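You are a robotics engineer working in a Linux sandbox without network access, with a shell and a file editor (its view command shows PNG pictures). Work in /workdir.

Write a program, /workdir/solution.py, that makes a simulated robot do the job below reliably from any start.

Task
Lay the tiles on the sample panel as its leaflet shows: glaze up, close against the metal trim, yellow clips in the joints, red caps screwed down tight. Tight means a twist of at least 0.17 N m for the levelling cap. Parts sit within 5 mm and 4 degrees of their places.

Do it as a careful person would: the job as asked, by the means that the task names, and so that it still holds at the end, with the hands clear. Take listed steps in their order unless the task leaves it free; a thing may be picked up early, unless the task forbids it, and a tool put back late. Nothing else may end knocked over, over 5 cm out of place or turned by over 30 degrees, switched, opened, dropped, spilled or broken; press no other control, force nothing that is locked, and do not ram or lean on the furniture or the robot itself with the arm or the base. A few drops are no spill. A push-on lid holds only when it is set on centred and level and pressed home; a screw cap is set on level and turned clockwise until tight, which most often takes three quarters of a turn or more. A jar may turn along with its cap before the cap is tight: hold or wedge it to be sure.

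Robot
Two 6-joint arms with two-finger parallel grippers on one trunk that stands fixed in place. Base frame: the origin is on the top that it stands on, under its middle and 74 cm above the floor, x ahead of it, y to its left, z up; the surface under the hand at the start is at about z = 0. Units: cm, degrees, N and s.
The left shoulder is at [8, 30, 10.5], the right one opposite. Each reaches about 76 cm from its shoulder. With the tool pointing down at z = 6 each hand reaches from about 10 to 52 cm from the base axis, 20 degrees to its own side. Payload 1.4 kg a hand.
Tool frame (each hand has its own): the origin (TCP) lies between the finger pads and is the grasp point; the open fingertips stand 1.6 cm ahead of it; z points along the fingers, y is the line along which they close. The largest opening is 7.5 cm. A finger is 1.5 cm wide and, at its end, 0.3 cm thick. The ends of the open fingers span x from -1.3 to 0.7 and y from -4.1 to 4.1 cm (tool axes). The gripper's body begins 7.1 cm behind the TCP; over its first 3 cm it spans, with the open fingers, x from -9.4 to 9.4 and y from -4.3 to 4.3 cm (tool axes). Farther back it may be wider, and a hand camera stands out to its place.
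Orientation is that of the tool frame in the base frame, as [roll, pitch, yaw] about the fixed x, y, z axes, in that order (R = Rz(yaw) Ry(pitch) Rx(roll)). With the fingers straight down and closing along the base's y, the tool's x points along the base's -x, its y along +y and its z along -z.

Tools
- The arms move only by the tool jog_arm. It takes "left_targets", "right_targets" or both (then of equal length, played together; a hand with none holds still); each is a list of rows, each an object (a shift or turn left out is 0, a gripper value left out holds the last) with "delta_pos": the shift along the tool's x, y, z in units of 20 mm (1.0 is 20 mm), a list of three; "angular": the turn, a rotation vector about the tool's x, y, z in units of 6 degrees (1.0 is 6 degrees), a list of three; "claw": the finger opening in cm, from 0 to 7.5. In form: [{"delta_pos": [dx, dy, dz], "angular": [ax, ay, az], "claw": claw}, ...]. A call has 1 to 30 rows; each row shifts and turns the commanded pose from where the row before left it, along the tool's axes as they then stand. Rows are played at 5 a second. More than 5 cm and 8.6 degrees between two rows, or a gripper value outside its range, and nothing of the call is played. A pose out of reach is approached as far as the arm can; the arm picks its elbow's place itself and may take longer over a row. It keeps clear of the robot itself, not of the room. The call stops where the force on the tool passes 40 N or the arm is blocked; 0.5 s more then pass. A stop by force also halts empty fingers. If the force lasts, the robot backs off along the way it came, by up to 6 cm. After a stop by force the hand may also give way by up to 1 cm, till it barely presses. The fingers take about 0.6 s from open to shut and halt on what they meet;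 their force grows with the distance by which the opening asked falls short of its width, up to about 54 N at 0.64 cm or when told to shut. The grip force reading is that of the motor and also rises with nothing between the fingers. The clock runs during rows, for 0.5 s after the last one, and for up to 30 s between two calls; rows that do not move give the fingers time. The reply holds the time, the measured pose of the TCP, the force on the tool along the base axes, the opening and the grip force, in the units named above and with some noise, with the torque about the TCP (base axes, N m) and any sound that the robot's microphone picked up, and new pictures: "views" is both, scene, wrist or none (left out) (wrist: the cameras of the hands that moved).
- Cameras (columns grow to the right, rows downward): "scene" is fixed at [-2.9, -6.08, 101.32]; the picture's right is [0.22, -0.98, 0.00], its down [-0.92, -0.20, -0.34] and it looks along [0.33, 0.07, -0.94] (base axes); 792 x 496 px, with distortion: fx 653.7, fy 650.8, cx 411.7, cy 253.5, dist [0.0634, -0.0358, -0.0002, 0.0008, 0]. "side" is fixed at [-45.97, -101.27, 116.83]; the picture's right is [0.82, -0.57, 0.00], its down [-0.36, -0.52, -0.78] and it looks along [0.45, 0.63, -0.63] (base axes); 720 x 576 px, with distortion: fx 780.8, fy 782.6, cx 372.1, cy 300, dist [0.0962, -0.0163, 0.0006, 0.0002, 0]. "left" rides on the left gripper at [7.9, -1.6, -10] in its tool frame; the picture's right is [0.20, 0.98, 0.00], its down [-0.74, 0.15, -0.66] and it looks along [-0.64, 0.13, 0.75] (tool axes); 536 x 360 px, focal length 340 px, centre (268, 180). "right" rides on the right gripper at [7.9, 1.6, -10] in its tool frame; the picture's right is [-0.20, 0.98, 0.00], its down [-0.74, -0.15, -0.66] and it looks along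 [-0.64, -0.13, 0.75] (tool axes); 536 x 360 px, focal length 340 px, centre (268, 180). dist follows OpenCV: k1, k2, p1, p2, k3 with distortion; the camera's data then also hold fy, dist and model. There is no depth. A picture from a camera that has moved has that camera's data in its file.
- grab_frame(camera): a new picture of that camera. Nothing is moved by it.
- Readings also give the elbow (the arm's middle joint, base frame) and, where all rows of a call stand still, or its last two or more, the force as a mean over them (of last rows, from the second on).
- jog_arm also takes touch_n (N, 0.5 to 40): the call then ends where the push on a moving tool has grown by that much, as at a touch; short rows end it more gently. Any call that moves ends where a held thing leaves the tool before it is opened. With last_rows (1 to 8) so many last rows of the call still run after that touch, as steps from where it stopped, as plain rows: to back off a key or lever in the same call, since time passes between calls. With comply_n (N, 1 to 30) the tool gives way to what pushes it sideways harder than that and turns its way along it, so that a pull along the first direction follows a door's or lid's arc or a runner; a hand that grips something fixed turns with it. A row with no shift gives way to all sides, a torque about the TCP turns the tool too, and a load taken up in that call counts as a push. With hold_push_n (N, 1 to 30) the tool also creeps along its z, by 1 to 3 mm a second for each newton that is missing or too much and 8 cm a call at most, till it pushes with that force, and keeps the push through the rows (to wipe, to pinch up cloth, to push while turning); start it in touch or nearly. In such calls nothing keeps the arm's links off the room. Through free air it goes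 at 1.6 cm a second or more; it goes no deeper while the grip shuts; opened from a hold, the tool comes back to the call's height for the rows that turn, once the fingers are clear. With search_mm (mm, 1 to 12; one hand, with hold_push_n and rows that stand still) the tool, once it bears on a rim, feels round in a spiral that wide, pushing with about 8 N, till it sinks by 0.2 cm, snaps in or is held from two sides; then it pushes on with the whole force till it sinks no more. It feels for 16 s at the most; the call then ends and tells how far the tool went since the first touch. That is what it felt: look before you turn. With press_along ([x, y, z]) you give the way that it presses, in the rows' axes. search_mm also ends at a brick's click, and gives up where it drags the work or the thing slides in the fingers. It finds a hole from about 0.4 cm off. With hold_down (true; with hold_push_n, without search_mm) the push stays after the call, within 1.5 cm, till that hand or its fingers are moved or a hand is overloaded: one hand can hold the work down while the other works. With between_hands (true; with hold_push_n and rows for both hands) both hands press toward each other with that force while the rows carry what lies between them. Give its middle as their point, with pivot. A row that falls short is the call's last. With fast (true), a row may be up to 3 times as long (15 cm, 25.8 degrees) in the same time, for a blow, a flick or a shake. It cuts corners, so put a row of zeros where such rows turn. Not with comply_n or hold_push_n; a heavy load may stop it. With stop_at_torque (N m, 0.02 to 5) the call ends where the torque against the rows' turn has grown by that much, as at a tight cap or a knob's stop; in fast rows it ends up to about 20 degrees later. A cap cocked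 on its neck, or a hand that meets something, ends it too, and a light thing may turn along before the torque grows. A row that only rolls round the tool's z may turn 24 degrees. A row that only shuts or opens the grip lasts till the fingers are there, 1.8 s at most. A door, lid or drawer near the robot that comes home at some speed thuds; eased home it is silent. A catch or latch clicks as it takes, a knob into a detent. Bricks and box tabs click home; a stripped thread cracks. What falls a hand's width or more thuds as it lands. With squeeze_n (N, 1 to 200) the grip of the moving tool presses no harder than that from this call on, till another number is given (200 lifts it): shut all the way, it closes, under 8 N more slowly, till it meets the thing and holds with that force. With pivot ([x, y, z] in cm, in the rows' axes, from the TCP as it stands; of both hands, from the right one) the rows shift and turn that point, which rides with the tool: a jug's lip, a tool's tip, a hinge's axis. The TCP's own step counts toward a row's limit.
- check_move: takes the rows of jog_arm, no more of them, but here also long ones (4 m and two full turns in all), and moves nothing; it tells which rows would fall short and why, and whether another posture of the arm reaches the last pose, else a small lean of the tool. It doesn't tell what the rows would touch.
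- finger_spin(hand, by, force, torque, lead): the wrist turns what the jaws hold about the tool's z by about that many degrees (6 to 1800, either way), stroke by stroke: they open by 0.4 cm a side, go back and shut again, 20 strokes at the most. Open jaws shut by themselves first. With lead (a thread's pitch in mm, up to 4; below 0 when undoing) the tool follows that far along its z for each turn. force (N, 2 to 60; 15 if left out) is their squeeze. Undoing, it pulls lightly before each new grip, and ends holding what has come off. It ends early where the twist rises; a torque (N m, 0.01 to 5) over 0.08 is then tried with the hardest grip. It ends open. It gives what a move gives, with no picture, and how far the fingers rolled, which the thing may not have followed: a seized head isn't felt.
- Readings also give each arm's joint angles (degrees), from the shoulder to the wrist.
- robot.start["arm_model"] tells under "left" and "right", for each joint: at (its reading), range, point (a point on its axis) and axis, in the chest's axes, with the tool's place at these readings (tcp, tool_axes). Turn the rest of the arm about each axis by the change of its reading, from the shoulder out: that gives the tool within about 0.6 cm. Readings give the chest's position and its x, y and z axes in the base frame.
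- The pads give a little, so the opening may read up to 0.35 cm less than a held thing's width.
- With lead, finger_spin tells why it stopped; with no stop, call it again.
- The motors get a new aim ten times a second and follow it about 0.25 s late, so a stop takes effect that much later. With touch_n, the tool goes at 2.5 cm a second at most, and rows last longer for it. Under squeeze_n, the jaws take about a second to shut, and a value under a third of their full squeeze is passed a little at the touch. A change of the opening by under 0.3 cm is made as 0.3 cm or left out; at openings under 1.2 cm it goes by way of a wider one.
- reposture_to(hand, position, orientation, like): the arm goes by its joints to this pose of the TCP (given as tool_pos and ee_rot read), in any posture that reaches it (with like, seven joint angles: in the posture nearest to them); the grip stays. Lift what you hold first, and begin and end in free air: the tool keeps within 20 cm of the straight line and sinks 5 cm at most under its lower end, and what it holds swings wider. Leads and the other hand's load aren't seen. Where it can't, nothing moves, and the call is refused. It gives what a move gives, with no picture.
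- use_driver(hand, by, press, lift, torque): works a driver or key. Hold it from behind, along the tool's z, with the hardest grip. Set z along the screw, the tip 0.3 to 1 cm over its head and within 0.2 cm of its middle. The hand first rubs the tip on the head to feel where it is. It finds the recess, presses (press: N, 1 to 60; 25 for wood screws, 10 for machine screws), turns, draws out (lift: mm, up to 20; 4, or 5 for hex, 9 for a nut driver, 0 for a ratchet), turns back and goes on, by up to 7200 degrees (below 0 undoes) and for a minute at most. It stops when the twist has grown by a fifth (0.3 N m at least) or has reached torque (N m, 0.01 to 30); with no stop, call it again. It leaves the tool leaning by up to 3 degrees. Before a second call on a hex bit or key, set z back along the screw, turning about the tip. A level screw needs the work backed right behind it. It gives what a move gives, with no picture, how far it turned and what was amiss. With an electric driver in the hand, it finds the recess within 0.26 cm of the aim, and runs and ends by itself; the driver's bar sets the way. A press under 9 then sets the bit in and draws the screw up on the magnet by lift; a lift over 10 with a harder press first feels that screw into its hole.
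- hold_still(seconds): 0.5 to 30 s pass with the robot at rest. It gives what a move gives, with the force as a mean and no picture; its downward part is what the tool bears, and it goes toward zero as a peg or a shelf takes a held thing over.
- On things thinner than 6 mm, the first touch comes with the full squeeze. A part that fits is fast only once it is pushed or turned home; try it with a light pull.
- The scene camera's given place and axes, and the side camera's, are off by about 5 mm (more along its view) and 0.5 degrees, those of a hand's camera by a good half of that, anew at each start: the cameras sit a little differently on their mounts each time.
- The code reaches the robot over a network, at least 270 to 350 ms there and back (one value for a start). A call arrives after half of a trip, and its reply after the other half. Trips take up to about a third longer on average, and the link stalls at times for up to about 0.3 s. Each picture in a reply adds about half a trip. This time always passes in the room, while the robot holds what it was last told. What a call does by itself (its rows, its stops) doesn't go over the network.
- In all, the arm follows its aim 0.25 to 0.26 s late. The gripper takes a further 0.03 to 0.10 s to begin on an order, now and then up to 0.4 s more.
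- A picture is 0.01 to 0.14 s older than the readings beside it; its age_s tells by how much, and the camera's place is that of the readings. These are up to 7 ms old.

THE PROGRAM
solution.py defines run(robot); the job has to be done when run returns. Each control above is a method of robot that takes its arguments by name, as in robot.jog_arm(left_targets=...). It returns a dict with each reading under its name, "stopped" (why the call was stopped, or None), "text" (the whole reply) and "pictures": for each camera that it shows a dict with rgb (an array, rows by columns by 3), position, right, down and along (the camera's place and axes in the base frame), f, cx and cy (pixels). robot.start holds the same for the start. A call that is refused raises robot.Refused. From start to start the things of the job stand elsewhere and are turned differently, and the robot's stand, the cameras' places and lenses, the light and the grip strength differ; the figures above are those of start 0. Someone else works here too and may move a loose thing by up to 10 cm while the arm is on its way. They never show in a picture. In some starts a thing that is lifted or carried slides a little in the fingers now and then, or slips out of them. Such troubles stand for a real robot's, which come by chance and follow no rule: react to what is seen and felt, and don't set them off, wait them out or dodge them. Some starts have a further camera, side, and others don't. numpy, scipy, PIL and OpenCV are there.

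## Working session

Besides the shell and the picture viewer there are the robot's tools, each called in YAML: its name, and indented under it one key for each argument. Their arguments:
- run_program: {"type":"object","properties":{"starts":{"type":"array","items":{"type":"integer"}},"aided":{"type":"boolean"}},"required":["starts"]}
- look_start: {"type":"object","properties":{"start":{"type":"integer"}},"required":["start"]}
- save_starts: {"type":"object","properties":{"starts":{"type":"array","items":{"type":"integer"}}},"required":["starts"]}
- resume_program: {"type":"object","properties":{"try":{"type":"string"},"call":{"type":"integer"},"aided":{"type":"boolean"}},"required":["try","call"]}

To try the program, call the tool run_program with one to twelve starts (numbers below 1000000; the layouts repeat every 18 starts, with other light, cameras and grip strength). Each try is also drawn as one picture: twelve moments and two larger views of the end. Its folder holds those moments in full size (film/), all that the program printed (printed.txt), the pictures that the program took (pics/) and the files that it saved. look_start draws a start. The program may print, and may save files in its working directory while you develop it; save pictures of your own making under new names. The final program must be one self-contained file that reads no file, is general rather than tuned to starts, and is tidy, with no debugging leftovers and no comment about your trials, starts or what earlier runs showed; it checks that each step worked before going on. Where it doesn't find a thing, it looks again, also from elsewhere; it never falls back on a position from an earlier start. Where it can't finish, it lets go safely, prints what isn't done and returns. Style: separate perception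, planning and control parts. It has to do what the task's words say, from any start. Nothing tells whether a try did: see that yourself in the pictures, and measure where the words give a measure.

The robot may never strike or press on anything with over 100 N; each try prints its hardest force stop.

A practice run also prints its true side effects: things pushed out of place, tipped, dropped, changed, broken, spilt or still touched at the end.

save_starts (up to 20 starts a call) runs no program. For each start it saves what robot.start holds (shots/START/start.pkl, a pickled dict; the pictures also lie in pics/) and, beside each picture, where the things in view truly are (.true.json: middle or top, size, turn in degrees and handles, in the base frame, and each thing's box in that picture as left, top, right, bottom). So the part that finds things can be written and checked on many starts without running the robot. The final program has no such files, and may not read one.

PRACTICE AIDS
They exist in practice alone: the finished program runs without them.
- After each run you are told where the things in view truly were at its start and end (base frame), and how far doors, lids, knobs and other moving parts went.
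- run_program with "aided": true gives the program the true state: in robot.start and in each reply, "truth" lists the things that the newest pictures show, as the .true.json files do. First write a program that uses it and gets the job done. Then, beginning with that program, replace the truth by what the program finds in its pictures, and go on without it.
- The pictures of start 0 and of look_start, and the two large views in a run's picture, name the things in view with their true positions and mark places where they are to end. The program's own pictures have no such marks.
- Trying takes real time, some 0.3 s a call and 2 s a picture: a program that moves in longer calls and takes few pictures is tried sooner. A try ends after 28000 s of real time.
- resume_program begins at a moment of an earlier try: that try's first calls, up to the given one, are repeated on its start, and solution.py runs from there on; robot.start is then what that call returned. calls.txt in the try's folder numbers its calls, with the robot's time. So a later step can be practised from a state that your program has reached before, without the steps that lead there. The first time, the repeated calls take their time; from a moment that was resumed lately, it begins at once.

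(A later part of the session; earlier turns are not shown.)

```bash
cd /workdir; cat src/10_geometry* src/20_kit*
```

```text
"""Lays the tiles, levelling clips and caps on the sample panel as its leaflet shows.

Parts: geometry, the kit, perception, state estimation, planning, control, the job.
Lengths are in cm, and a pose is a 4 x 4 matrix in the base frame.
"""
import contextlib
import copy
import functools
import itertools

import cv2
import numpy as np
from scipy.ndimage import gaussian_filter1d

# ======================================================================================
# Geometry
# ======================================================================================

DEG = np.pi / 180
EX, EY, EZ = np.eye(3)
HANDS = ("left", "right")
SIDE = {"left": 1, "right": -1}
inv = np.linalg.inv
norm = np.linalg.norm


def unit(v):
    v = np.asarray(v, float)
    return v / np.maximum(norm(v, axis=-1, keepdims=True), 1e-12)


def rotation(vector):
    return cv2.Rodrigues(np.array(vector, float))[0]


def rotation_vector(matrix):
    skew = 0.5 * (matrix - matrix.T)[[2, 0, 1], [1, 2, 0]]
    sine, cosine = norm(skew), 0.5 * (np.trace(matrix) - 1)
    if cosine < -0.99:
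        return cv2.Rodrigues(np.array(matrix, float))[0].ravel()
    return skew * (np.arctan2(sine, cosine) / sine if sine > 1e-12 else 1.0)


def make_pose(position=(0, 0, 0), turn=np.eye(3)):
    pose = np.eye(4)
    pose[:3, :3], pose[:3, 3] = turn, position
    return pose


def flat_pose(position, yaw=0.0):
    return make_pose(position, rotation(yaw * EZ))


def squared_up(matrix):
    left, _, right = np.linalg.svd(np.asarray(matrix, float))
    return left @ right


def apply(pose, points):
    return np.asarray(points, float) @ pose[:3, :3].T + pose[:3, 3]


def shifted(pose, shift):
    return make_pose(pose[:3, 3] + shift, pose[:3, :3])


def nudged(pose, step):
    """The pose shifted by step[:3] and turned about its own origin by step[3:]."""
    return make_pose(pose[:3, 3] + step[:3], rotation(step[3:]) @ pose[:3, :3])


def step_between(first, second):
    return np.r_[second[:3, 3] - first[:3, 3], rotation_vector(second[:3, :3] @ first[:3, :3].T)]


def between(first, second, share):
    return nudged(first, share * step_between(first, second))


def yaw_of(pose):
    return np.arctan2(pose[1, 0] - pose[0, 1], pose[0, 0] + pose[1, 1])


def tilt_of(pose):
    return np.arccos(np.clip(pose[2, 2], -1, 1))


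def turn_onto(first, second):
    """The shortest rotation that takes one direction to another."""
    axis = np.cross(unit(first), unit(second))
    return rotation(unit(axis) * np.arctan2(norm(axis), unit(first) @ unit(second)))


def turn_about(point, turn):
    return make_pose(point - turn @ point, turn)


def spread(shift, turn):
    """The covariance of a pose from its deviations along and about the three axes."""
    return np.diag(np.r_[np.broadcast_to(shift, 3), np.broadcast_to(turn, 3)] ** 2)


def box(low, high):
    return np.array(list(itertools.product(*zip(low, high))), float)


def ring(radius, height, count=40):
    angles = np.linspace(0, 2 * np.pi, count, endpoint=False)
    return np.c_[radius * np.cos(angles), radius * np.sin(angles), np.full(count, height)]


def along(first, second, count):
    """Points spread along a segment, and its direction at each."""
    first, second = np.array(first, float), np.array(second, float)
    share = (np.arange(count)[:, None] + 0.5) / count
    return first + share * (second - first), np.tile(unit(second - first), (count, 1))


class Chain:
    """The six joints of one arm (angles in radians)."""

    MARGINS = np.array([(6, -6), (6, -6), (28, -8), (3, -3), (12, -12), (4, -4)])

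    def __init__(self, start, hand):
        model = start["arm_model"][hand]
        chest = make_pose(start["chest position"], squared_up(np.array(start["chest axes"]).T))
        self.used = [i for i, axis in enumerate(model["axis"]) if norm(axis) > 0.5]
        self.rest = np.array(model["at"])[self.used] * DEG
        self.low, self.high = ((np.array(model["range"])[self.used] + self.MARGINS) * DEG).T
        self.points = apply(chest, np.array(model["point"])[self.used])
        self.axes = unit(np.array(model["axis"])[self.used]) @ chest[:3, :3].T
        self.tool = chest @ make_pose(model["tcp"], squared_up(np.array(model["tool_axes"]).T))
        self.base = self.points[0]

    def forward(self, angles):
        """The tool's pose, and a point on each joint's axis with that axis."""
        turn, shift = np.eye(3), np.zeros(3)
        points, axes = np.empty((6, 3)), np.empty((6, 3))
        for i in range(6):
            points[i], axes[i] = turn @ self.points[i] + shift, turn @ self.axes[i]
            turn = turn @ rotation(self.axes[i] * (angles[i] - self.rest[i]))
            shift = points[i] - turn @ self.points[i]
        return make_pose(shift, turn) @ self.tool, points, axes

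    @staticmethod
    def jacobian(pose, points, axes):
        arm = pose[:3, 3] - points
        sweep = axes[:, [1, 2, 0]] * arm[:, [2, 0, 1]] - axes[:, [2, 0, 1]] * arm[:, [1, 2, 0]]
        return np.hstack([sweep, axes]).T

    def seed(self, pose):
        reach, rest = pose[:2, 3] - self.base[:2], self.tool[:2, 3] - self.base[:2]
        swing = np.arctan2(reach[1], reach[0]) - np.arctan2(rest[1], rest[0])
        roll = yaw_of(pose @ inv(self.tool)) - swing
        angles = self.rest.copy()
        angles[0] += swing * self.axes[0, 2]
        angles[5] += ((roll + np.pi) % (2 * np.pi) - np.pi) * self.axes[5, 2]
        return angles

    def inverse(self, pose, seed=None):
        """Joint angles for a pose with the elbow up, limits aside; None if it is too far."""
        angles = self.seed(pose) if seed is None else np.array(seed)
        weight = np.array([1, 1, 1, 20, 20, 20.0])
        for _ in range(14):
            now, points, axes = self.forward(angles)
            error = step_between(now, pose) * weight
            if norm(error) < 2e-3:
                return angles
            jacobian = self.jacobian(now, points, axes) * weight[:, None]
            change = np.linalg.solve(jacobian.T @ jacobian + 0.3 * np.eye(6), jacobian.T @ error)
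            angles = angles + change * min(1, 0.45 / np.abs(change).max())
            angles[2] = max(angles[2], self.low[2] - 8 * DEG)
        return None

    def nearest(self, pose, seed):
        """Joint angles within the limits that reach a pose's place, and its turn as far as they can."""
        angles, weight = np.clip(seed, self.low, self.high), np.array([1, 1, 1, 2, 2, 2.0])
        for _ in range(12):
            now, points, axes = self.forward(angles)
            error = step_between(now, pose) * weight
            jacobian = self.jacobian(now, points, axes) * weight[:, None]
            for _ in range(2):
                change = np.linalg.solve(jacobian.T @ jacobian + 0.2 * np.eye(6), jacobian.T @ error)
                jacobian[:, (angles <= self.low) & (change < 0) | (angles >= self.high) & (change > 0)] = 0
            angles = np.clip(angles + change * min(1, 0.3 / max(np.abs(change).max(), 1e-9)), self.low, self.high)
            if np.abs(change).max() < 1e-4:
                break
        return angles

    def slack(self, angles):
        """How far the joint nearest to its limit is from it."""
        return np.minimum(angles - self.low, self.high - angles).min()


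# ======================================================================================
# The kit, the leaflet and the gripper
# ======================================================================================

# The panel's frame: origin under the inner corner of the trim, at the height of the bench,
# x towards the far trim and y towards the left trim.
BOARD_TOP, RACK_TOP, SLAB_TOP, RIB_TOP, TRIM_TOP = 0.9, 1.7, 3.13, 3.43, 4.4
PANEL_LOW, PANEL_HIGH = np.array([-18.6, -31.75, BOARD_TOP]), np.array([1.3, 1.25, SLAB_TOP])
PANEL_MIDDLE = np.r_[(PANEL_LOW + PANEL_HIGH)[:2] / 2, RIB_TOP]
BOARD = np.array([-27.7, -57.25, 0]), np.array([2.3, 26.75, BOARD_TOP])
RACKS, RACK_PLACES = (12.25, -42.75), (-1.1, -9.3, -17.5)
RAILS = [(np.array([-20.5, y - 0.6, 0]), np.array([1.8, y + 0.6, RACK_TOP]))
         for y in np.add.outer(RACKS, (-5, 5)).ravel()]
TRIMS = (((0, -31.42, SLAB_TOP), (1, 1, TRIM_TOP)), ((-18.07, 0, SLAB_TOP), (1, 1, TRIM_TOP)))
RIB_ENDS, RIB_WIDTH, RIB_PITCH = (-18.07, -0.08), 0.36, 0.75
RIBS = np.concatenate([np.linspace(*group) for group in (
    (-0.28, -3.09, 5), (-6.08, -9.10, 5), (-12.08, -18.40, 8), (-21.39, -24.40, 5), (-27.40, -31.04, 6))])
LANES = (-4.6, -10.6, -19.9, -25.9)

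# Each part's frame has its origin in the middle of its underside, with z up.
TILE = np.array([5.0, 15.0, 0.9])
GLAZE_START, GLAZE_ROUNDING = 0.58, 0.05
TILE_TOP = RIB_TOP + TILE[2]
FOOT = np.array([3.6, 2.4, 0.15])
STEM = np.array([0.2, 1.0, 4.0])
CAP_HEIGHT, SKIRT_RADIUS, SKIRT_RIM, NECK_RADIUS, NECK_START, BORE_RADIUS = 3.0, 1.88, 0.3, 1.25, 1.5, 0.62
CAP_LYING, STEM_TOP = 102, SLAB_TOP + STEM[2]
THREAD_START, THREAD_PITCH = 5.2, 0.3
JOINT, TRIM_GAP = 0.3, 0.03


def standing(size):
    return np.array([-size[0] / 2, -size[1] / 2, 0]), np.array([size[0] / 2, size[1] / 2, size[2]])


class Kind:
    """A sort of part: its colour, its convex pieces, and the boxes that hide what is behind it."""

    def __init__(self, name, shape, colour, pieces, boxes):
        self.name, self.shape, self.colour, self.pieces, self.boxes = name, shape, colour, pieces, boxes
        self.corners = np.vstack(pieces)
        self.count, self.edge_noise = (3, 2.0) if shape == "tile" else (4, 1.2)
        self.middle = np.array([0, 0, 0.4 * self.corners[:, 2].max()])


GREEN, WHITE = (Kind(f"{colour} tile", "tile", colour, [box(*standing(TILE))], [standing(TILE)])
                for colour in ("green", "white"))
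CLIP = Kind("clip", "clip", "yellow", [box(*standing(FOOT)), box(*standing(STEM))], [standing(FOOT), standing(STEM)])
CAP = Kind("cap", "cap", "red",
           [np.vstack([ring(SKIRT_RADIUS, 0), ring(SKIRT_RADIUS, SKIRT_RIM), ring(NECK_RADIUS, NECK_START)]),
            np.vstack([ring(NECK_RADIUS, NECK_START), ring(NECK_RADIUS, CAP_HEIGHT)])],
           [standing((3.6, 3.6, 1.0)), standing((2.5, 2.5, CAP_HEIGHT))])
KINDS = (GREEN, WHITE, CLIP, CAP)


def footprint(kind):
    """Points spread under a standing part."""
    reach = kind.corners.max(0)
    return np.array([(x, y, 0) for x in np.linspace(-reach[0], reach[0], 5)
                     for y in np.linspace(-reach[1], reach[1], 15 if kind.shape == "tile" else 5)])


class Slot:
    """The place of one part on the panel."""

    def __init__(self, kind, row, column, position, under=None):
        self.kind, self.row, self.column, self.pose = kind, row, column, make_pose(position)
        self.under, self.part, self.done = under, None, False

    def take_in(self, part):
        self.part, part.slot = part, self

    def clear(self):
        self.part.slot, self.part, self.done = None, None, False

    def beneath(self):
        return [] if self.under is None else [self.under.part]

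    def __str__(self):
        return f"{self.kind.name} of row {self.row + 1}, {HANDS[self.column]}"


def leaflet():
    """The slots in the leaflet's order: chequered rows from the far trim on, each followed
    by the two clips of its joint, and last a cap for each clip."""
    slots, caps = [], []
    for row in range(3):
        x = -TRIM_GAP - TILE[0] / 2 - row * (TILE[0] + JOINT)
        for column in range(2):
            y = -TRIM_GAP - TILE[1] / 2 - column * (TILE[1] + JOINT)
            slots.append(Slot((GREEN, WHITE)[(row + column) % 2], row, column, (x, y, RIB_TOP)))
        for column in range(2 if row < 2 else 0):
            joint = x - (TILE[0] + JOINT) / 2, LANES[2 * column + row]
            slots.append(Slot(CLIP, row, column, (*joint, SLAB_TOP)))
            caps.append(Slot(CAP, row, column, (*joint, TILE_TOP), under=slots[-1]))
    return slots + caps


# A finger in the tool's frame, y counted outward from its pad: the corners of its outline
# as the hand's camera sees it, and its sections as (z, least x, thickness there, greatest thickness).
FINGERTIP, BLADE, WIDEST = 1.5, 0.66, 7.5
FINGER_OUTLINE = np.array([(-3.74, 0.15, -2.13), (-0.62, -0.01, 1.40), (0.65, 0.02, 1.50),
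                           (0.65, 0.29, 1.50), (0.66, 0.77, -1.21), (0.64, 2.07, -4.26)])
FINGER_SECTIONS = ((FINGERTIP, -0.62, 0.3, 0.3), (-1.2, -2.95, 0.5, 0.8), (-2.2, -3.85, 0.6, 1.2),
                   (-5.0, -7.4, 1.8, 2.45), (-7.1, -9.4, 2.6, 2.6))
PALM = (-9.4, -4.3, -10.1), (0.7, 4.3, -7.1)
CAMERA_BODY = (6.5, -3.2, -12.6), (9.6, 3.2, -9.0)


def finger_pieces(opening):
    """The convex pieces of both fingers."""
    sections = [np.array([(BLADE, 0, z), (BLADE, thick, z), (back, thin, z), (back, 0, z)]) + opening / 2 * EY
                for z, back, thin, thick in FINGER_SECTIONS]
    return [np.vstack(pair) * (1, side, 1) for side in (1, -1) for pair in zip(sections, sections[1:])]
```

```bash
cd /workdir; cat src/30_vision*
```

```text
# ======================================================================================
# Perception: pictures, edges and model fits
# ======================================================================================

def sample(image, pixels):
    """The image's values at any array of pixel positions; zero outside of it."""
    flat = pixels.reshape(-1, 2).astype(np.float32) - 0.5
    count = len(flat)
    flat = np.vstack([flat, np.zeros((1000 - count % 1000, 2), np.float32)]).reshape(-1, 1000, 2)
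    values = cv2.remap(image, np.clip(flat, -9, 9999), None, cv2.INTER_LINEAR)
    return values.reshape((-1,) + image.shape[2:])[:count].reshape(pixels.shape[:-1] + image.shape[2:])


def ramp(values, low, high):
    return np.clip((values - low) / (high - low), 0, 1).astype(np.float32)


class View:
    """One picture, its camera's pose, and the part of it that the gripper leaves free."""

    def __init__(self, picture, opening=None):
        self.opening = opening
        self.rgb = cv2.GaussianBlur(np.asarray(picture["rgb"], np.float32), (0, 0), 0.6)
        self.focal = np.array([picture["f"], picture.get("fy", picture["f"])])
        self.centre = np.array([picture["cx"], picture["cy"]])
        self.distortion = np.array(picture.get("dist", np.zeros(5)), float)
        axes = np.array([picture["right"], picture["down"], picture["along"]])
        self.pose = make_pose(picture["position"], squared_up(axes.T))
        self.free = np.ones(self.rgb.shape[:2], np.float32)
        self.log = np.log(self.rgb + 8)
        self.channels = {"bright": np.log(self.rgb.mean(2) + 8)}

    def channel(self, name):
        """An image that is high where things have that colour."""
        if name not in self.channels:
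            red, green, blue = self.log[..., 0], self.log[..., 1], self.log[..., 2]
            if name == "yellow":
                value = (ramp(green - blue - 1.3 * np.maximum(red - green, 0.15), 0.12, 0.55)
                         * ramp(red - green, -0.15, 0))
            elif name == "red":
                value = ramp(red - green, 0.45, 0.85) * ramp(green - blue, 0.55, 0.35)
            elif name == "green":
                value = green - red
            else:
                value = blue - 1.5 * np.maximum(green - red + 0.02, 0)
            self.channels[name] = value
        return self.channels[name]

    def project(self, points):
        local = (np.asarray(points, float) - self.pose[:3, 3]) @ self.pose[:3, :3]
        flat = local[..., :2] / np.maximum(local[..., 2:], 0.05)
        if self.distortion.any():
            square = np.minimum((flat ** 2).sum(-1, keepdims=True), 1.5)
            flat = flat * (1 + self.distortion[0] * square + self.distortion[1] * square ** 2)
        return flat * self.focal + self.centre

    def rays(self, pixels):
        seen = flat = (np.asarray(pixels, float) - self.centre) / self.focal
        for _ in range(4 if self.distortion.any() else 0):
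            square = (flat ** 2).sum(-1, keepdims=True)
            flat = seen / (1 + self.distortion[0] * square + self.distortion[1] * square ** 2)
        return np.concatenate([flat, np.ones_like(flat[..., :1])], -1) @ self.pose[:3, :3].T

    def on_level(self, pixels, height):
        """Where the pixels' rays meet a level plane."""
        rays = self.rays(pixels)
        return self.pose[:3, 3] + rays * (height - self.pose[2, 3]) / np.minimum(rays[..., 2:], -1e-3)

    def pixel_grid(self):
        rows, columns = np.indices(self.free.shape)
        return np.dstack([columns, rows]) + 0.5

    def cover(self, pieces, margin=0):
        """The mask of what these convex pieces cover."""
        mask = np.zeros(self.free.shape, np.uint8)
        for piece in pieces:
            pixels = np.clip(self.project(piece) - 0.5, -3000, 3000)
            cv2.fillConvexPoly(mask, cv2.convexHull(np.round(pixels * 8).astype(np.int32)), 1, shift=3)
        if margin:
            mask = cv2.dilate(mask, cv2.getStructuringElement(cv2.MORPH_ELLIPSE, (2 * margin + 1,) * 2))
        return mask > 0

    def mask_gripper(self, tool):
        self.free[self.cover([apply(tool, piece) for piece in finger_pieces(self.opening)], 3)] = 0
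        rays = self.rays(self.pixel_grid()) @ tool[:3, :3]
        self.free[np.arctan2(-rays[..., 0], rays[..., 2]) > 58 * DEG] = 0

    def around(self, point, radius):
        """The piece of this view that holds a ball; None if the ball is out of the picture."""
        pixels = self.project(point + box((-radius,) * 3, (radius,) * 3))
        left, top = np.clip(pixels.min(0), 0, None).astype(int)
        right, bottom = np.minimum(pixels.max(0), self.free.shape[::-1]).astype(int)
        if min(right - left, bottom - top) < 8:
            return None
        piece = copy.copy(self)
        piece.rgb, piece.log, piece.free = (image[top:bottom, left:right] for image in (self.rgb, self.log, self.free))
        piece.channels = {name: image[top:bottom, left:right] for name, image in self.channels.items()}
        piece.centre = self.centre - (left, top)
        return piece

    def shows(self, points):
        return sample(self.free, self.project(points)) > 0.99


def hidden(eye, points, boxes):
    """Which points lie behind or in one of the boxes, each a pose with two corners."""
    behind = np.zeros(len(points), bool)
    for pose, low, high in boxes:
        back = inv(pose)
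        start = apply(back, eye)
        way = apply(back, points) - start
        way[np.abs(way) < 1e-9] = 1e-9
        first, second = (np.asarray(low) - start) / way, (np.asarray(high) - start) / way
        enter, leave = np.minimum(first, second).max(1), np.maximum(first, second).min(1)
        behind |= (enter < leave) & (enter < 0.998) & (leave > 0)
    return behind


def outline(view, pose, pieces, spacing=4.0):
    """Points on the outline of a body made of convex pieces, with the body to their left."""
    pixels = [view.project(apply(pose, piece)) for piece in pieces]
    hulls = [cv2.convexHull(p.astype(np.float32), clockwise=True, returnPoints=False).ravel() for p in pixels]
    points, directions = [], []
    for i, (piece, seen, hull) in enumerate(zip(pieces, pixels, hulls)):
        following = np.roll(hull, -1)
        ends = np.r_[0, np.cumsum(norm(seen[following] - seen[hull], axis=1))]
        marks = np.arange(spacing / 2, ends[-1], max(spacing, ends[-1] / 200))
        side = np.searchsorted(ends, marks) - 1
        share = ((marks - ends[side]) / (ends[side + 1] - ends[side]))[:, None]
        first, second = piece[hull[side]], piece[following[side]]
        here = first + share * (second - first)
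        way = unit(seen[following[side]] - seen[hull[side]])
        outside = view.project(apply(pose, here)) + 1.5 * way[:, ::-1] * (-1, 1)
        keep = np.ones(len(here), bool)
        for j, (other, other_hull) in enumerate(zip(pixels, hulls)):
            if j != i:
                corners = other[other_hull]
                way, offsets = np.roll(corners, -1, 0) - corners, outside[:, None] - corners
                keep &= (offsets[..., 0] * way[:, 1] - offsets[..., 1] * way[:, 0]).min(1) < 0
        points.append(here[keep])
        directions.append(unit(second - first)[keep])
    return np.vstack(points), np.vstack(directions)


def edge_axes(view, points, directions):
    """The pixels of points on edges, with the edges' tangents and their normals to the left."""
    pixels = view.project(points)
    tangent = unit(view.project(points + 0.01 * directions) - pixels)
    return pixels, tangent, tangent[:, ::-1] * (1, -1)


def find_edges(view, points, directions, cue, reach):
    """Seeks an edge across each point, within reach pixels. The cue's channel rises to the
    left of the direction; "any" takes every change of colour. Gives which points could be
    looked at, which of them have an edge, the edges' pixels, and their normals."""
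    pixels, tangent, normal = edge_axes(view, points, directions)
    offsets = np.arange(-np.ceil(reach) - 1.5, np.ceil(reach) + 1.6, 0.5)
    grid = (pixels[:, None, None] + offsets[:, None, None] * normal[:, None, None]
            + np.array([-1.2, 0, 1.2])[:, None] * tangent[:, None, None])
    free = (sample(view.free, grid) > 0.99).all(2)
    free = free[:, 2:] & free[:, :-2]
    offsets = offsets[1:-1]
    looked = free[:, np.abs(offsets) <= 1.5].all(1)
    colours = sample(view.rgb, grid).mean(2)
    change = norm(colours[:, 2:] - colours[:, :-2], axis=2)
    if cue == "any":
        strength, least = change / (colours[:, 1:-1].mean(2) + 8), 0.035
    else:
        profile = sample(view.channel(cue), grid).mean(2)
        strength, least = profile[:, 2:] - profile[:, :-2], 0.08 if cue in ("yellow", "red") else 0.018
    strength = strength * free
    rows, last = np.arange(len(points)), len(offsets) - 2
    best = np.clip((strength * np.exp(-0.5 * (offsets / reach) ** 2)).argmax(1), 1, last)
    found = looked & (strength[rows, best] > least)
    if cue in ("bright", "white", "green"):
        level = colours[..., 1] - colours[..., 0] if cue == "green" else np.exp(profile)
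        change = level[:, 2:] - level[:, :-2]
    for _ in range(3):
        before, here, after = (change[rows, best + k] for k in (-1, 0, 1))
        best = np.clip(best + (after > np.maximum(here, before)) - (before > np.maximum(here, after)), 1, last)
    before, here, after = (change[rows, best + k] for k in (-1, 0, 1))
    found &= (here >= before) & (here >= after) & free[rows, best]
    distance = offsets[best] + np.clip(0.25 * (before - after) / np.minimum(before - 2 * here + after, -1e-9), -1, 1)
    return looked, found, pixels + distance[:, None] * normal, normal


class Fit:
    """A fitted pose with its covariance, and how many of the edges looked for agree with it."""

    def __init__(self, pose, covariance, agreed, looked):
        self.pose, self.covariance, self.agreed, self.looked = pose, covariance, agreed, looked
        self.share, self.merit = agreed / max(looked, 1), 3 * agreed - 2 * looked


def fit_edges(views, edges, prior, covariance, blockers=(), start=None, reaches=(6, 4, 3, 2, 2), noise=1.0):
    """Fits a body's pose to the views. edges(view, pose) lists its (points, directions, cue)."""
    pose = prior if start is None else start
    stiffness = information = inv(covariance)
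    agreed = looked = 0
    for reach in reaches:
        matches, looked = [], 0
        for view in views:
            for points, directions, cue in edges(view, pose):
                placed = apply(pose, points)
                keep = view.shows(placed) & ~hidden(view.pose[:3, 3], placed, blockers)
                if keep.any():
                    seen, found, pixels, normals = find_edges(
                        view, placed[keep], directions[keep] @ pose[:3, :3].T, cue, reach)
                    matches.append((view, points[keep][found], pixels[found], normals[found]))
                    looked += seen.sum()
        for _ in range(3):
            information, pull, agreed = stiffness.copy(), stiffness @ step_between(pose, prior), 0
            for view, points, pixels, normals in matches:
                placed = apply(pose, points)
                here = view.project(placed)
                errors = ((pixels - here) * normals).sum(1)
                slope = np.stack([((view.project(placed + 1e-3 * axis) - here) * normals).sum(1) / 1e-3
                                  for axis in np.eye(3)], 1)
                jacobian = np.hstack([slope, np.cross(placed - pose[:3, 3], slope)])
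                weights = 1 / (1 + (errors / (0.35 * max(reach, 2 * noise))) ** 2) ** 1.5 / noise ** 2
                information += jacobian.T @ (jacobian * weights[:, None])
                pull += jacobian.T @ (weights * errors)
                agreed += (np.abs(errors) < 0.9 * max(1.0, noise)).sum()
            pose = nudged(pose, np.linalg.solve(information, pull))
    return Fit(pose, inv(information), int(agreed), int(looked))


def step_grid(*ranges):
    """All steps whose six components come from these (largest, spacing) pairs; None keeps one at 0."""
    values = [np.arange(-round(r[0] / r[1]), round(r[0] / r[1]) + 1) * r[1] if r else [0.0] for r in ranges]
    return np.stack(np.meshgrid(*values), -1).reshape(-1, 6)


def search_edges(view, edges, pose, steps, blockers=(), span=2.5):
    """The pose, one of these steps away, with the most contrast across the body's edges."""
    score = -1e-3 * norm(steps, axis=1)
    for points, directions, cue in edges(view, pose):
        placed = apply(pose, points)
        keep = ~hidden(view.pose[:3, 3], placed, blockers)
        if cue == "any" or not keep.any():
            continue
        normal = edge_axes(view, placed[keep], directions[keep] @ pose[:3, :3].T)[2]
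        pixels = view.project(placed[keep] + steps[:, None, :3]
                              + np.cross(steps[:, None, 3:], placed[keep] - pose[:3, 3]))
        inner, outer = pixels + span * normal, pixels - span * normal
        contrast = np.clip(sample(view.channel(cue), inner) - sample(view.channel(cue), outer), -0.1, 0.3)
        score += (contrast * (sample(view.free, inner) * sample(view.free, outer) > 0.99)).sum(1)
    return nudged(pose, steps[score.argmax()])


def joined(segments):
    points, directions = zip(*(along(*segment) for segment in segments))
    return np.vstack(points), np.vstack(directions)


def circle_edge(radius, height, count):
    points = ring(radius, height, count)
    return points, unit(np.cross(EZ, points * (1, 1, 0)))


def rib_segments():
    half = RIB_WIDTH / 2
    for y in RIBS:
        yield (-17.9, y - half, RIB_TOP), (-0.5, y - half, RIB_TOP), 14
        yield (-0.5, y + half, RIB_TOP), (-17.9, y + half, RIB_TOP), 14
        yield (RIB_ENDS[0], y + 0.1, RIB_TOP), (RIB_ENDS[0], y - 0.1, RIB_TOP), 1
        yield (RIB_ENDS[1], y - 0.1, RIB_TOP), (RIB_ENDS[1], y + 0.1, RIB_TOP), 1


RIB_EDGES = joined(rib_segments())
RIM_EDGES = joined([
    ((0, -0.5, TRIM_TOP), (0, -31, TRIM_TOP), 40), ((1, 0.5, TRIM_TOP), (1, -31, TRIM_TOP), 40),
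    ((-0.5, 0, TRIM_TOP), (-17.6, 0, TRIM_TOP), 25), ((0.5, 1, TRIM_TOP), (-17.6, 1, TRIM_TOP), 25),
    ((PANEL_LOW[0], 0.5, SLAB_TOP), (PANEL_LOW[0], -31.3, SLAB_TOP), 40),
    ((-18.2, PANEL_LOW[1], SLAB_TOP), (0.5, PANEL_LOW[1], SLAB_TOP), 25),
    ((-18.07, 0.2, TRIM_TOP), (-18.07, 0.8, TRIM_TOP), 2), ((0.2, -31.42, TRIM_TOP), (0.8, -31.42, TRIM_TOP), 2)])
CROSS_RIMS = joined([((x, -0.5, z), (x, -31, z), 40) for x, z in (
    (0, TRIM_TOP), (1, TRIM_TOP), (0, SLAB_TOP), (PANEL_LOW[0], SLAB_TOP), (PANEL_LOW[0], BOARD_TOP))])[0]


def panel_edges(view, pose):
    points, directions = RIB_EDGES
    placed = apply(pose, points)
    pixels, _, normal = edge_axes(view, placed, directions @ pose[:3, :3].T)
    across = view.project(placed + RIB_WIDTH * np.cross(EZ, directions) @ pose[:3, :3].T) - pixels
    wide = np.abs((across * normal).sum(1)) > 2.8
    return [(points[wide], directions[wide], "bright"), (*RIM_EDGES, "any")]


def tile_edges(view, pose, colour, blockers):
    """The rim of the glaze: on a side that the camera faces, where it meets the brown body."""
    eye, edges = view.pose[:3, 3], []
    corners = np.array([(1, -1, 0), (1, 1, 0), (-1, 1, 0), (-1, -1, 0)]) * TILE / 2
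    for first, second, count in zip(corners, np.roll(corners, -1, 0), (44, 16, 44, 16)):
        points, directions = along(first + 0.03 * (second - first), second + 0.03 * (first - second), count)
        outward = np.cross(directions[0], EZ)
        top, seam = points + TILE[2] * EZ - GLAZE_ROUNDING * outward, points + GLAZE_START * EZ
        facing = unit(apply(inv(pose), eye) - top) @ outward > (0.1 if colour == "green" else 0.45)
        open_side = ~hidden(eye, apply(pose, seam + 0.7 * outward), blockers) & facing
        edges.append((top[~open_side], directions[~open_side], colour))
        edges.append((seam[open_side], directions[open_side], "green"))
    return edges


def part_edges(kind, blockers=()):
    """A part's edges. The flat top of a cap does not look red in the hand's shadow."""
    def edges(view, pose):
        if kind.shape == "tile":
            return tile_edges(view, pose, kind.colour, blockers)
        points, directions = outline(view, pose, kind.pieces, 3.0)
        if kind is CLIP or unit(view.pose[:3, 3] - apply(pose, CAP_HEIGHT * EZ)) @ pose[:3, 2] < 0.35:
            return [(points, directions, kind.colour)]
        top, (bore, around) = points[:, 2] > CAP_HEIGHT - 0.01, circle_edge(BORE_RADIUS, CAP_HEIGHT, 20)
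        return [(points[~top], directions[~top], "red"), (points[top], directions[top], "any"),
                (bore, -around, "bright")]
    return edges


def fit_part(view, kind, prior, covariance, blockers=(), start=None, reach=7, noise=0.0):
    return fit_edges([view], part_edges(kind, blockers), prior, covariance, blockers, start,
                     [*range(reach, 2, -2), 3, 2.5], max(noise, kind.edge_noise))


def finger_edges(view, _):
    segments = []
    for side in (1, -1):
        corners = (FINGER_OUTLINE + view.opening / 2 * EY) * (1, side, 1)
        for first, second, count, trim in zip(corners, corners[1:], (16, 6, 1, 10, 12), (0.08, 0.15, 0.3, 0.1, 0.1)):
            ends = first + trim * (second - first), second + trim * (first - second)
            segments.append((*ends[::side], count))
    return [(*joined(segments), "bright")]
```

```bash
cd /workdir; cat src/35_finders*
```

```text
# ======================================================================================
# Perception: finding things without a close guess
# ======================================================================================

def camera_mount(views):
    """Where a hand's camera sits in the tool's frame, from its views of the fingers.
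    The views' pose is the camera's nominal place."""
    start = search_edges(views[-1], finger_edges, np.eye(4), step_grid(*[(0.8, 0.08)] * 3, None, None, None), span=2)
    fit = fit_edges(views, finger_edges, np.eye(4), spread(0.25, 0.25 * DEG), start=start,
                    reaches=(5, 4, 3, 2, 2), noise=0.6)
    return inv(fit.pose) @ views[-1].pose if fit.share > 0.6 else None


def search_panel(view, pose, covered):
    """The panel's pose in a hand's view when the guess is centimetres and degrees off. The
    ribs' vanishing point gives their direction, and their pattern the place across them."""
    camera, light = inv(pose) @ view.pose, view.channel("bright")
    rays = view.rays(view.pixel_grid()) @ view.pose[:3, :3]

    def on_ribs():
        ways = rays @ camera[:3, :3].T
        spots = camera[:3, 3] + ways * (RIB_TOP - camera[2, 3]) / np.minimum(ways[..., 2:], -1e-3)
        return ((spots[..., :2] > (-17.2, -33)) & (spots[..., :2] < (-1, 2))).all(2) & (view.free > 0) & ~covered

    smooth = cv2.GaussianBlur(light, (0, 0), 1)
    across, down = cv2.Sobel(smooth, cv2.CV_32F, 1, 0) / 8, cv2.Sobel(smooth, cv2.CV_32F, 0, 1) / 8
    xx, xy, yy = (cv2.GaussianBlur(image, (0, 0), 2.5) for image in (across * across, across * down, down * down))
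    lined = on_ribs() & (np.hypot(xx - yy, 2 * xy) > np.maximum(1e-4, 0.8 * (xx + yy)))
    if lined.sum() < 1500:
        return None
    slant = 0.5 * np.arctan2(2 * xy, xx - yy)[lined]
    planes = unit(np.cross(rays[lined], np.c_[-np.sin(slant), np.cos(slant), 0 * slant]))
    direction = camera[0, :3]
    for width in (0.1, 0.07, 0.04, 0.02, 0.02, 0.01, 0.01):
        weights = 1 / (1 + (planes @ direction / width) ** 2) ** 2
        least = np.linalg.eigh((planes * weights[:, None]).T @ planes)[1][:, 0]
        direction = least * np.sign(least @ direction)
    pivot = apply(camera, 12.7 * EZ)
    camera = turn_about(pivot, turn_onto(camera[:3, :3] @ direction, EX)) @ camera

    def bearing_bin(y, depth):
        return np.clip((np.arctan2(y, depth) + 1.6) * 1000, 0, 3199).astype(int)

    ribbed = on_ribs()
    ways = rays[ribbed] @ camera[:3, :3].T
    bins = bearing_bin(ways[:, 1], -ways[:, 2])
    counts = gaussian_filter1d(np.bincount(bins, minlength=3200).astype(float), 1.5)
    profile = gaussian_filter1d(np.bincount(bins, light[ribbed], 3200), 1.5) / np.maximum(counts, 1e-6)
    lines = np.r_[RIBS, np.add.outer(LANES, (-0.7, 0, 0.7)).ravel()] + np.array([0, -0.5, 0.5])[:, None] * RIB_PITCH
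    shifts = step_grid(None, (3.2, 0.08), (1.6, 0.12), None, None, None)[:, :3]
    choices = []
    for roll in np.arange(-7, 7.1, 0.5) * DEG:
        turned = turn_about(pivot, rotation(roll * EX)) @ camera
        eyes = (turned[:3, 3] + shifts)[:, None, None]
        bins = np.clip(bearing_bin(lines - eyes[..., 1], eyes[..., 2] - RIB_TOP) - round(roll * 1000), 0, 3199)
        seen, rises = (counts[bins] > 3).all(1), profile[bins[:, :1]] - profile[bins[:, 1:]]
        score = ((np.clip(rises.min(1), -0.1, 0.1) * seen)[:, :len(RIBS)].sum(1)
                 - (np.clip(np.abs(rises).sum(1), 0, 0.1) * seen)[:, len(RIBS):].sum(1))
        choices.append((score.max(), shifted(turned, shifts[score.argmax()])))
    return view.pose @ inv(max(choices, key=lambda choice: choice[0])[1])


def slide_scores(view, pose, slides, blockers):
    """How well the ribs' ends and the rims across the ribs show with the panel slid along its ribs."""
    light, eye, score = view.channel("bright"), view.pose[:3, 3], np.zeros(len(slides))
    for end, inward in zip(RIB_ENDS, (0.25, -0.25)):
        inside_out, beside = end + np.array([inward, -inward]), np.array([0, -0.5, 0.5]) * RIB_PITCH
        points = np.stack(np.broadcast_arrays(inside_out[:, None, None], RIBS + beside[:, None], RIB_TOP), -1)
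        pixels = view.project(apply(pose, points + slides[:, None, None, None, None] * EX))
        values = sample(light, pixels)
        ridges = np.clip((values[:, :, :1] - values[:, :, 1:]).min(2), 0, 0.1)
        shown = (sample(view.free, pixels) > 0.99).all((1, 2)) & ~hidden(eye, apply(pose, points[0, 0]), blockers)
        score += 10 * ((ridges[:, 0] - ridges[:, 1]) * shown).sum(1)
    rims = apply(pose, CROSS_RIMS[~hidden(eye, apply(pose, CROSS_RIMS + (-0.02, 0, 0.02)), blockers)])
    if len(rims):
        normals = edge_axes(view, rims, pose[:3, 1])[2]
        pixels = view.project(rims + slides[:, None, None] * pose[:3, 0])
        first, second = pixels + 1.3 * normals, pixels - 1.3 * normals
        shown = sample(view.free, first) * sample(view.free, second) > 0.99
        score += 4 * (np.minimum(np.abs(sample(light, first) - sample(light, second)), 0.12) * shown).sum(1)
    return gaussian_filter1d(score, 1.5)


def glaze_scores(view, kind, pose, way, slides, blockers):
    """How well a tile's colour ends at its hinder side, with the tile slid that way."""
    across = np.sign(way @ pose[:3, 0]) * (np.array([[0.4], [-0.4]]) - TILE[0] / 2)
    points = apply(pose, np.stack(np.broadcast_arrays(across, np.linspace(-7, 7, 30), TILE[2] + 0.1), -1))
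    pixels = view.project(points + slides[:, None, None, None] * way)
    covered = hidden(view.pose[:3, 3], points.reshape(-1, 3), blockers).reshape(2, -1)
    shown = ((sample(view.free, pixels) > 0.99) & ~covered).all(1)
    colour = sample(view.channel(kind.colour), pixels)
    return 4 * (np.clip(colour[:, 0] - colour[:, 1], 0, 0.5) * shown).sum(1)


def resting_turns(kind):
    """The ways in which a clip or a cap may stand, lean or lie."""
    headings = np.arange(0, 360, 15) * DEG
    leans = [rotation(22 * DEG * np.array([np.cos(a), np.sin(a), 0])) for a in headings[::3]]
    if kind is CAP:
        return ([np.eye(3), rotation(np.pi * EX)] + leans
                + [rotation(a * EZ) @ rotation(tilt * DEG * EX) for a in headings for tilt in (60, CAP_LYING)])
    return ([rotation(a * EZ) @ lean for a in headings[:12] for lean in [np.eye(3)] + leans]
            + [rotation(a * EZ) @ rotation(lying * DEG) for a in headings for lying in (100 * EX, 113 * EY)])


def resting_pose(kind, turn, middle, level):
    """The pose with that turn whose middle is over a point and whose lowest point is at a level."""
    return make_pose(np.r_[(middle - turn @ kind.middle)[:2], level - (kind.corners @ turn[2]).min()], turn)


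def colour_mask(view, kind):
    mask = (view.channel(kind.colour) * view.free > 0.5).astype(np.uint8)
    return cv2.morphologyEx(mask, cv2.MORPH_CLOSE, np.ones((3, 3), np.uint8)) > 0


def silhouette(view, kind, pose, margin=0):
    return view.cover([apply(pose, piece) for piece in kind.pieces], margin) & (view.free > 0)


def overlap(first, second):
    return (first & second).sum() / max((first | second).sum(), 1)


def centre_of(mask):
    moments = cv2.moments(mask.astype(np.uint8), True)
    return np.array([moments["m10"], moments["m01"]]) / max(moments["m00"], 1) + 0.5


def blobs(view, mask, height):
    """The mask's patches as (a pixel of it, its place at that height, the area that it covers there)."""
    _, labels, stats, centres = cv2.connectedComponentsWithStats(mask.astype(np.uint8))
    for label in np.flatnonzero(stats[:, cv2.CC_STAT_AREA] >= 30):
        if label:
            place = view.on_level(centres[label] + 0.5, height)
            depth = (place - view.pose[:3, 3]) @ view.pose[:3, 2]
            slant = depth / norm(place - view.pose[:3, 3])
            area = stats[label, cv2.CC_STAT_AREA] * (depth / view.focal[0]) ** 2 * slant
            yield labels == label, place, area


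def fit_blob(view, kind, patch, level, blockers):
    """The pose in which a clip or a cap best explains a patch of its colour, and how well."""
    height = level + kind.middle[2]
    middle = view.on_level(centre_of(patch), height)
    piece = view.around(middle, 4.2)
    if piece is None:
        return None, 0.0
    left, top = np.round(view.centre - piece.centre).astype(int)
    patch = patch[top:, left:][:piece.free.shape[0], :piece.free.shape[1]]
    guesses = []
    for turn in resting_turns(kind):
        pose = resting_pose(kind, turn, middle, level)
        for _ in range(2):
            shape = silhouette(piece, kind, pose)
            if shape.any():
                pose = shifted(pose, middle - piece.on_level(centre_of(shape), height))
        guesses.append((overlap(silhouette(piece, kind, pose), patch), pose))
    guesses.sort(key=lambda guess: -guess[0])
    fits = [fit_part(piece, kind, pose, spread((1, 1, 0.6), 15 * DEG), blockers, reach=9) for _, pose in guesses[:6]]
    scores = [overlap(silhouette(piece, kind, fit.pose), patch) + 0.3 * fit.share for fit in fits]
    return fits[int(np.argmax(scores))], max(scores) / 1.3


class TopView:
    """A level plane of the bench as the scene camera sees it, drawn from straight above."""

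    STEP, SIZE, MIDDLE = 0.25, 560, np.array([30.0, 5.0])

    def __init__(self, view, height):
        cells = np.moveaxis(np.indices((self.SIZE, self.SIZE)), 0, -1)
        self.places = self.MIDDLE + (cells - (self.SIZE - 1) / 2) * self.STEP
        self.pixels = view.project(np.dstack([self.places, np.full(cells.shape[:2], height)]))
        self.height = height

    def mean(self, image, size, offset=(0, 0)):
        """At each cell, the mean over a rectangle that lies at an offset from it."""
        rows, columns = np.maximum(1, np.round(np.array(size) / self.STEP)).astype(int) | 1
        return np.roll(cv2.blur(image, (columns, rows)), -np.round(np.array(offset) / self.STEP).astype(int), (0, 1))

    def best(self, images, score, yaws):
        """For each cell the best score over the yaws, and that yaw. score takes the images,
        turned so that a thing with the yaw lies along their axes."""
        flat = [sample(image, self.pixels) for image in images]
        middle, size = ((self.SIZE - 1) / 2,) * 2, (self.SIZE,) * 2
        scores = []
        for yaw in yaws:
            turn = cv2.getRotationMatrix2D(middle, -yaw / DEG, 1)
            turned = score(*(cv2.warpAffine(image, turn, size) for image in flat))
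            scores.append(cv2.warpAffine(turned, turn, size, flags=cv2.INTER_LINEAR | cv2.WARP_INVERSE_MAP))
        return np.max(scores, 0), np.asarray(yaws)[np.argmax(scores, 0)]

    def sides(self, image, free, size, limits):
        """For a rectangle at each cell, how much the image rises inward across each of its four sides."""
        rises = []
        for axis in (0, 1):
            rise = np.clip(np.roll(image, 2, axis) - np.roll(image, -2, axis), -limits[1], limits[1])
            rise *= np.roll(free, 2, axis) * np.roll(free, -2, axis) > 0.99
            length = np.roll((0, 0.9 * size[1 - axis]), axis)
            for sign in (1, -1):
                offset = np.roll((sign * size[axis] / 2, 0), axis)
                rises.append(self.mean(np.clip(sign * rise, *limits), length, offset))
        return np.array(rises)

    def pose_at(self, score, yaws, level):
        cell = np.unravel_index(score.argmax(), score.shape)
        return flat_pose(np.r_[self.places[cell], level], yaws[cell]), score[cell]


def find_panel(view):
    """The panel's pose in the scene picture: a grey, ribbed rectangle on the wooden board."""
    top, size = TopView(view, SLAB_TOP), (PANEL_HIGH - PANEL_LOW)[:2]

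    def score(grey, light, free):
        slopes = [np.minimum(np.abs(np.roll(light, 1, axis) - light), 0.08) * (free > 0.99) for axis in (0, 1)]
        return top.sides(grey, free, size, (-0.1, 0.3)).mean(0) + 6 * top.mean(slopes[1] - slopes[0], size - 2)

    images = view.log[..., 2] - view.log[..., 0], view.channel("bright"), view.free
    middle, quality = top.pose_at(*top.best(images, score, np.arange(-40, 40.1, 1.25) * DEG), 0.0)
    return middle @ make_pose(-PANEL_MIDDLE * (1, 1, 0)), quality


def find_tiles(view, kind, allowed):
    """Poses of this colour's tiles in the scene picture, best first. allowed tells where to look."""
    top = TopView(view, RACK_TOP + TILE[2])
    tint = view.channel("green")

    def score(colour, green, free):
        rises = top.sides(colour, free, TILE, (-0.1, 0.35))
        inside = top.mean(green, 0.7 * TILE[:2])
        return (rises.min(0) + rises.mean(0)) / 2 * ((inside > 0.12) == (kind is GREEN))

    scores, yaws = top.best((view.channel(kind.colour), tint, view.free), score, np.arange(-90, 90, 3) * DEG)
    scores *= allowed(top.places)
    while True:
        pose, quality = top.pose_at(scores, yaws, RACK_TOP)
        if quality < 0.17:
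            return
        yield pose
        scores *= (np.abs((top.places - pose[:2, 3]) @ pose[:2, :2]) > (3.5, 9)).any(2)
```

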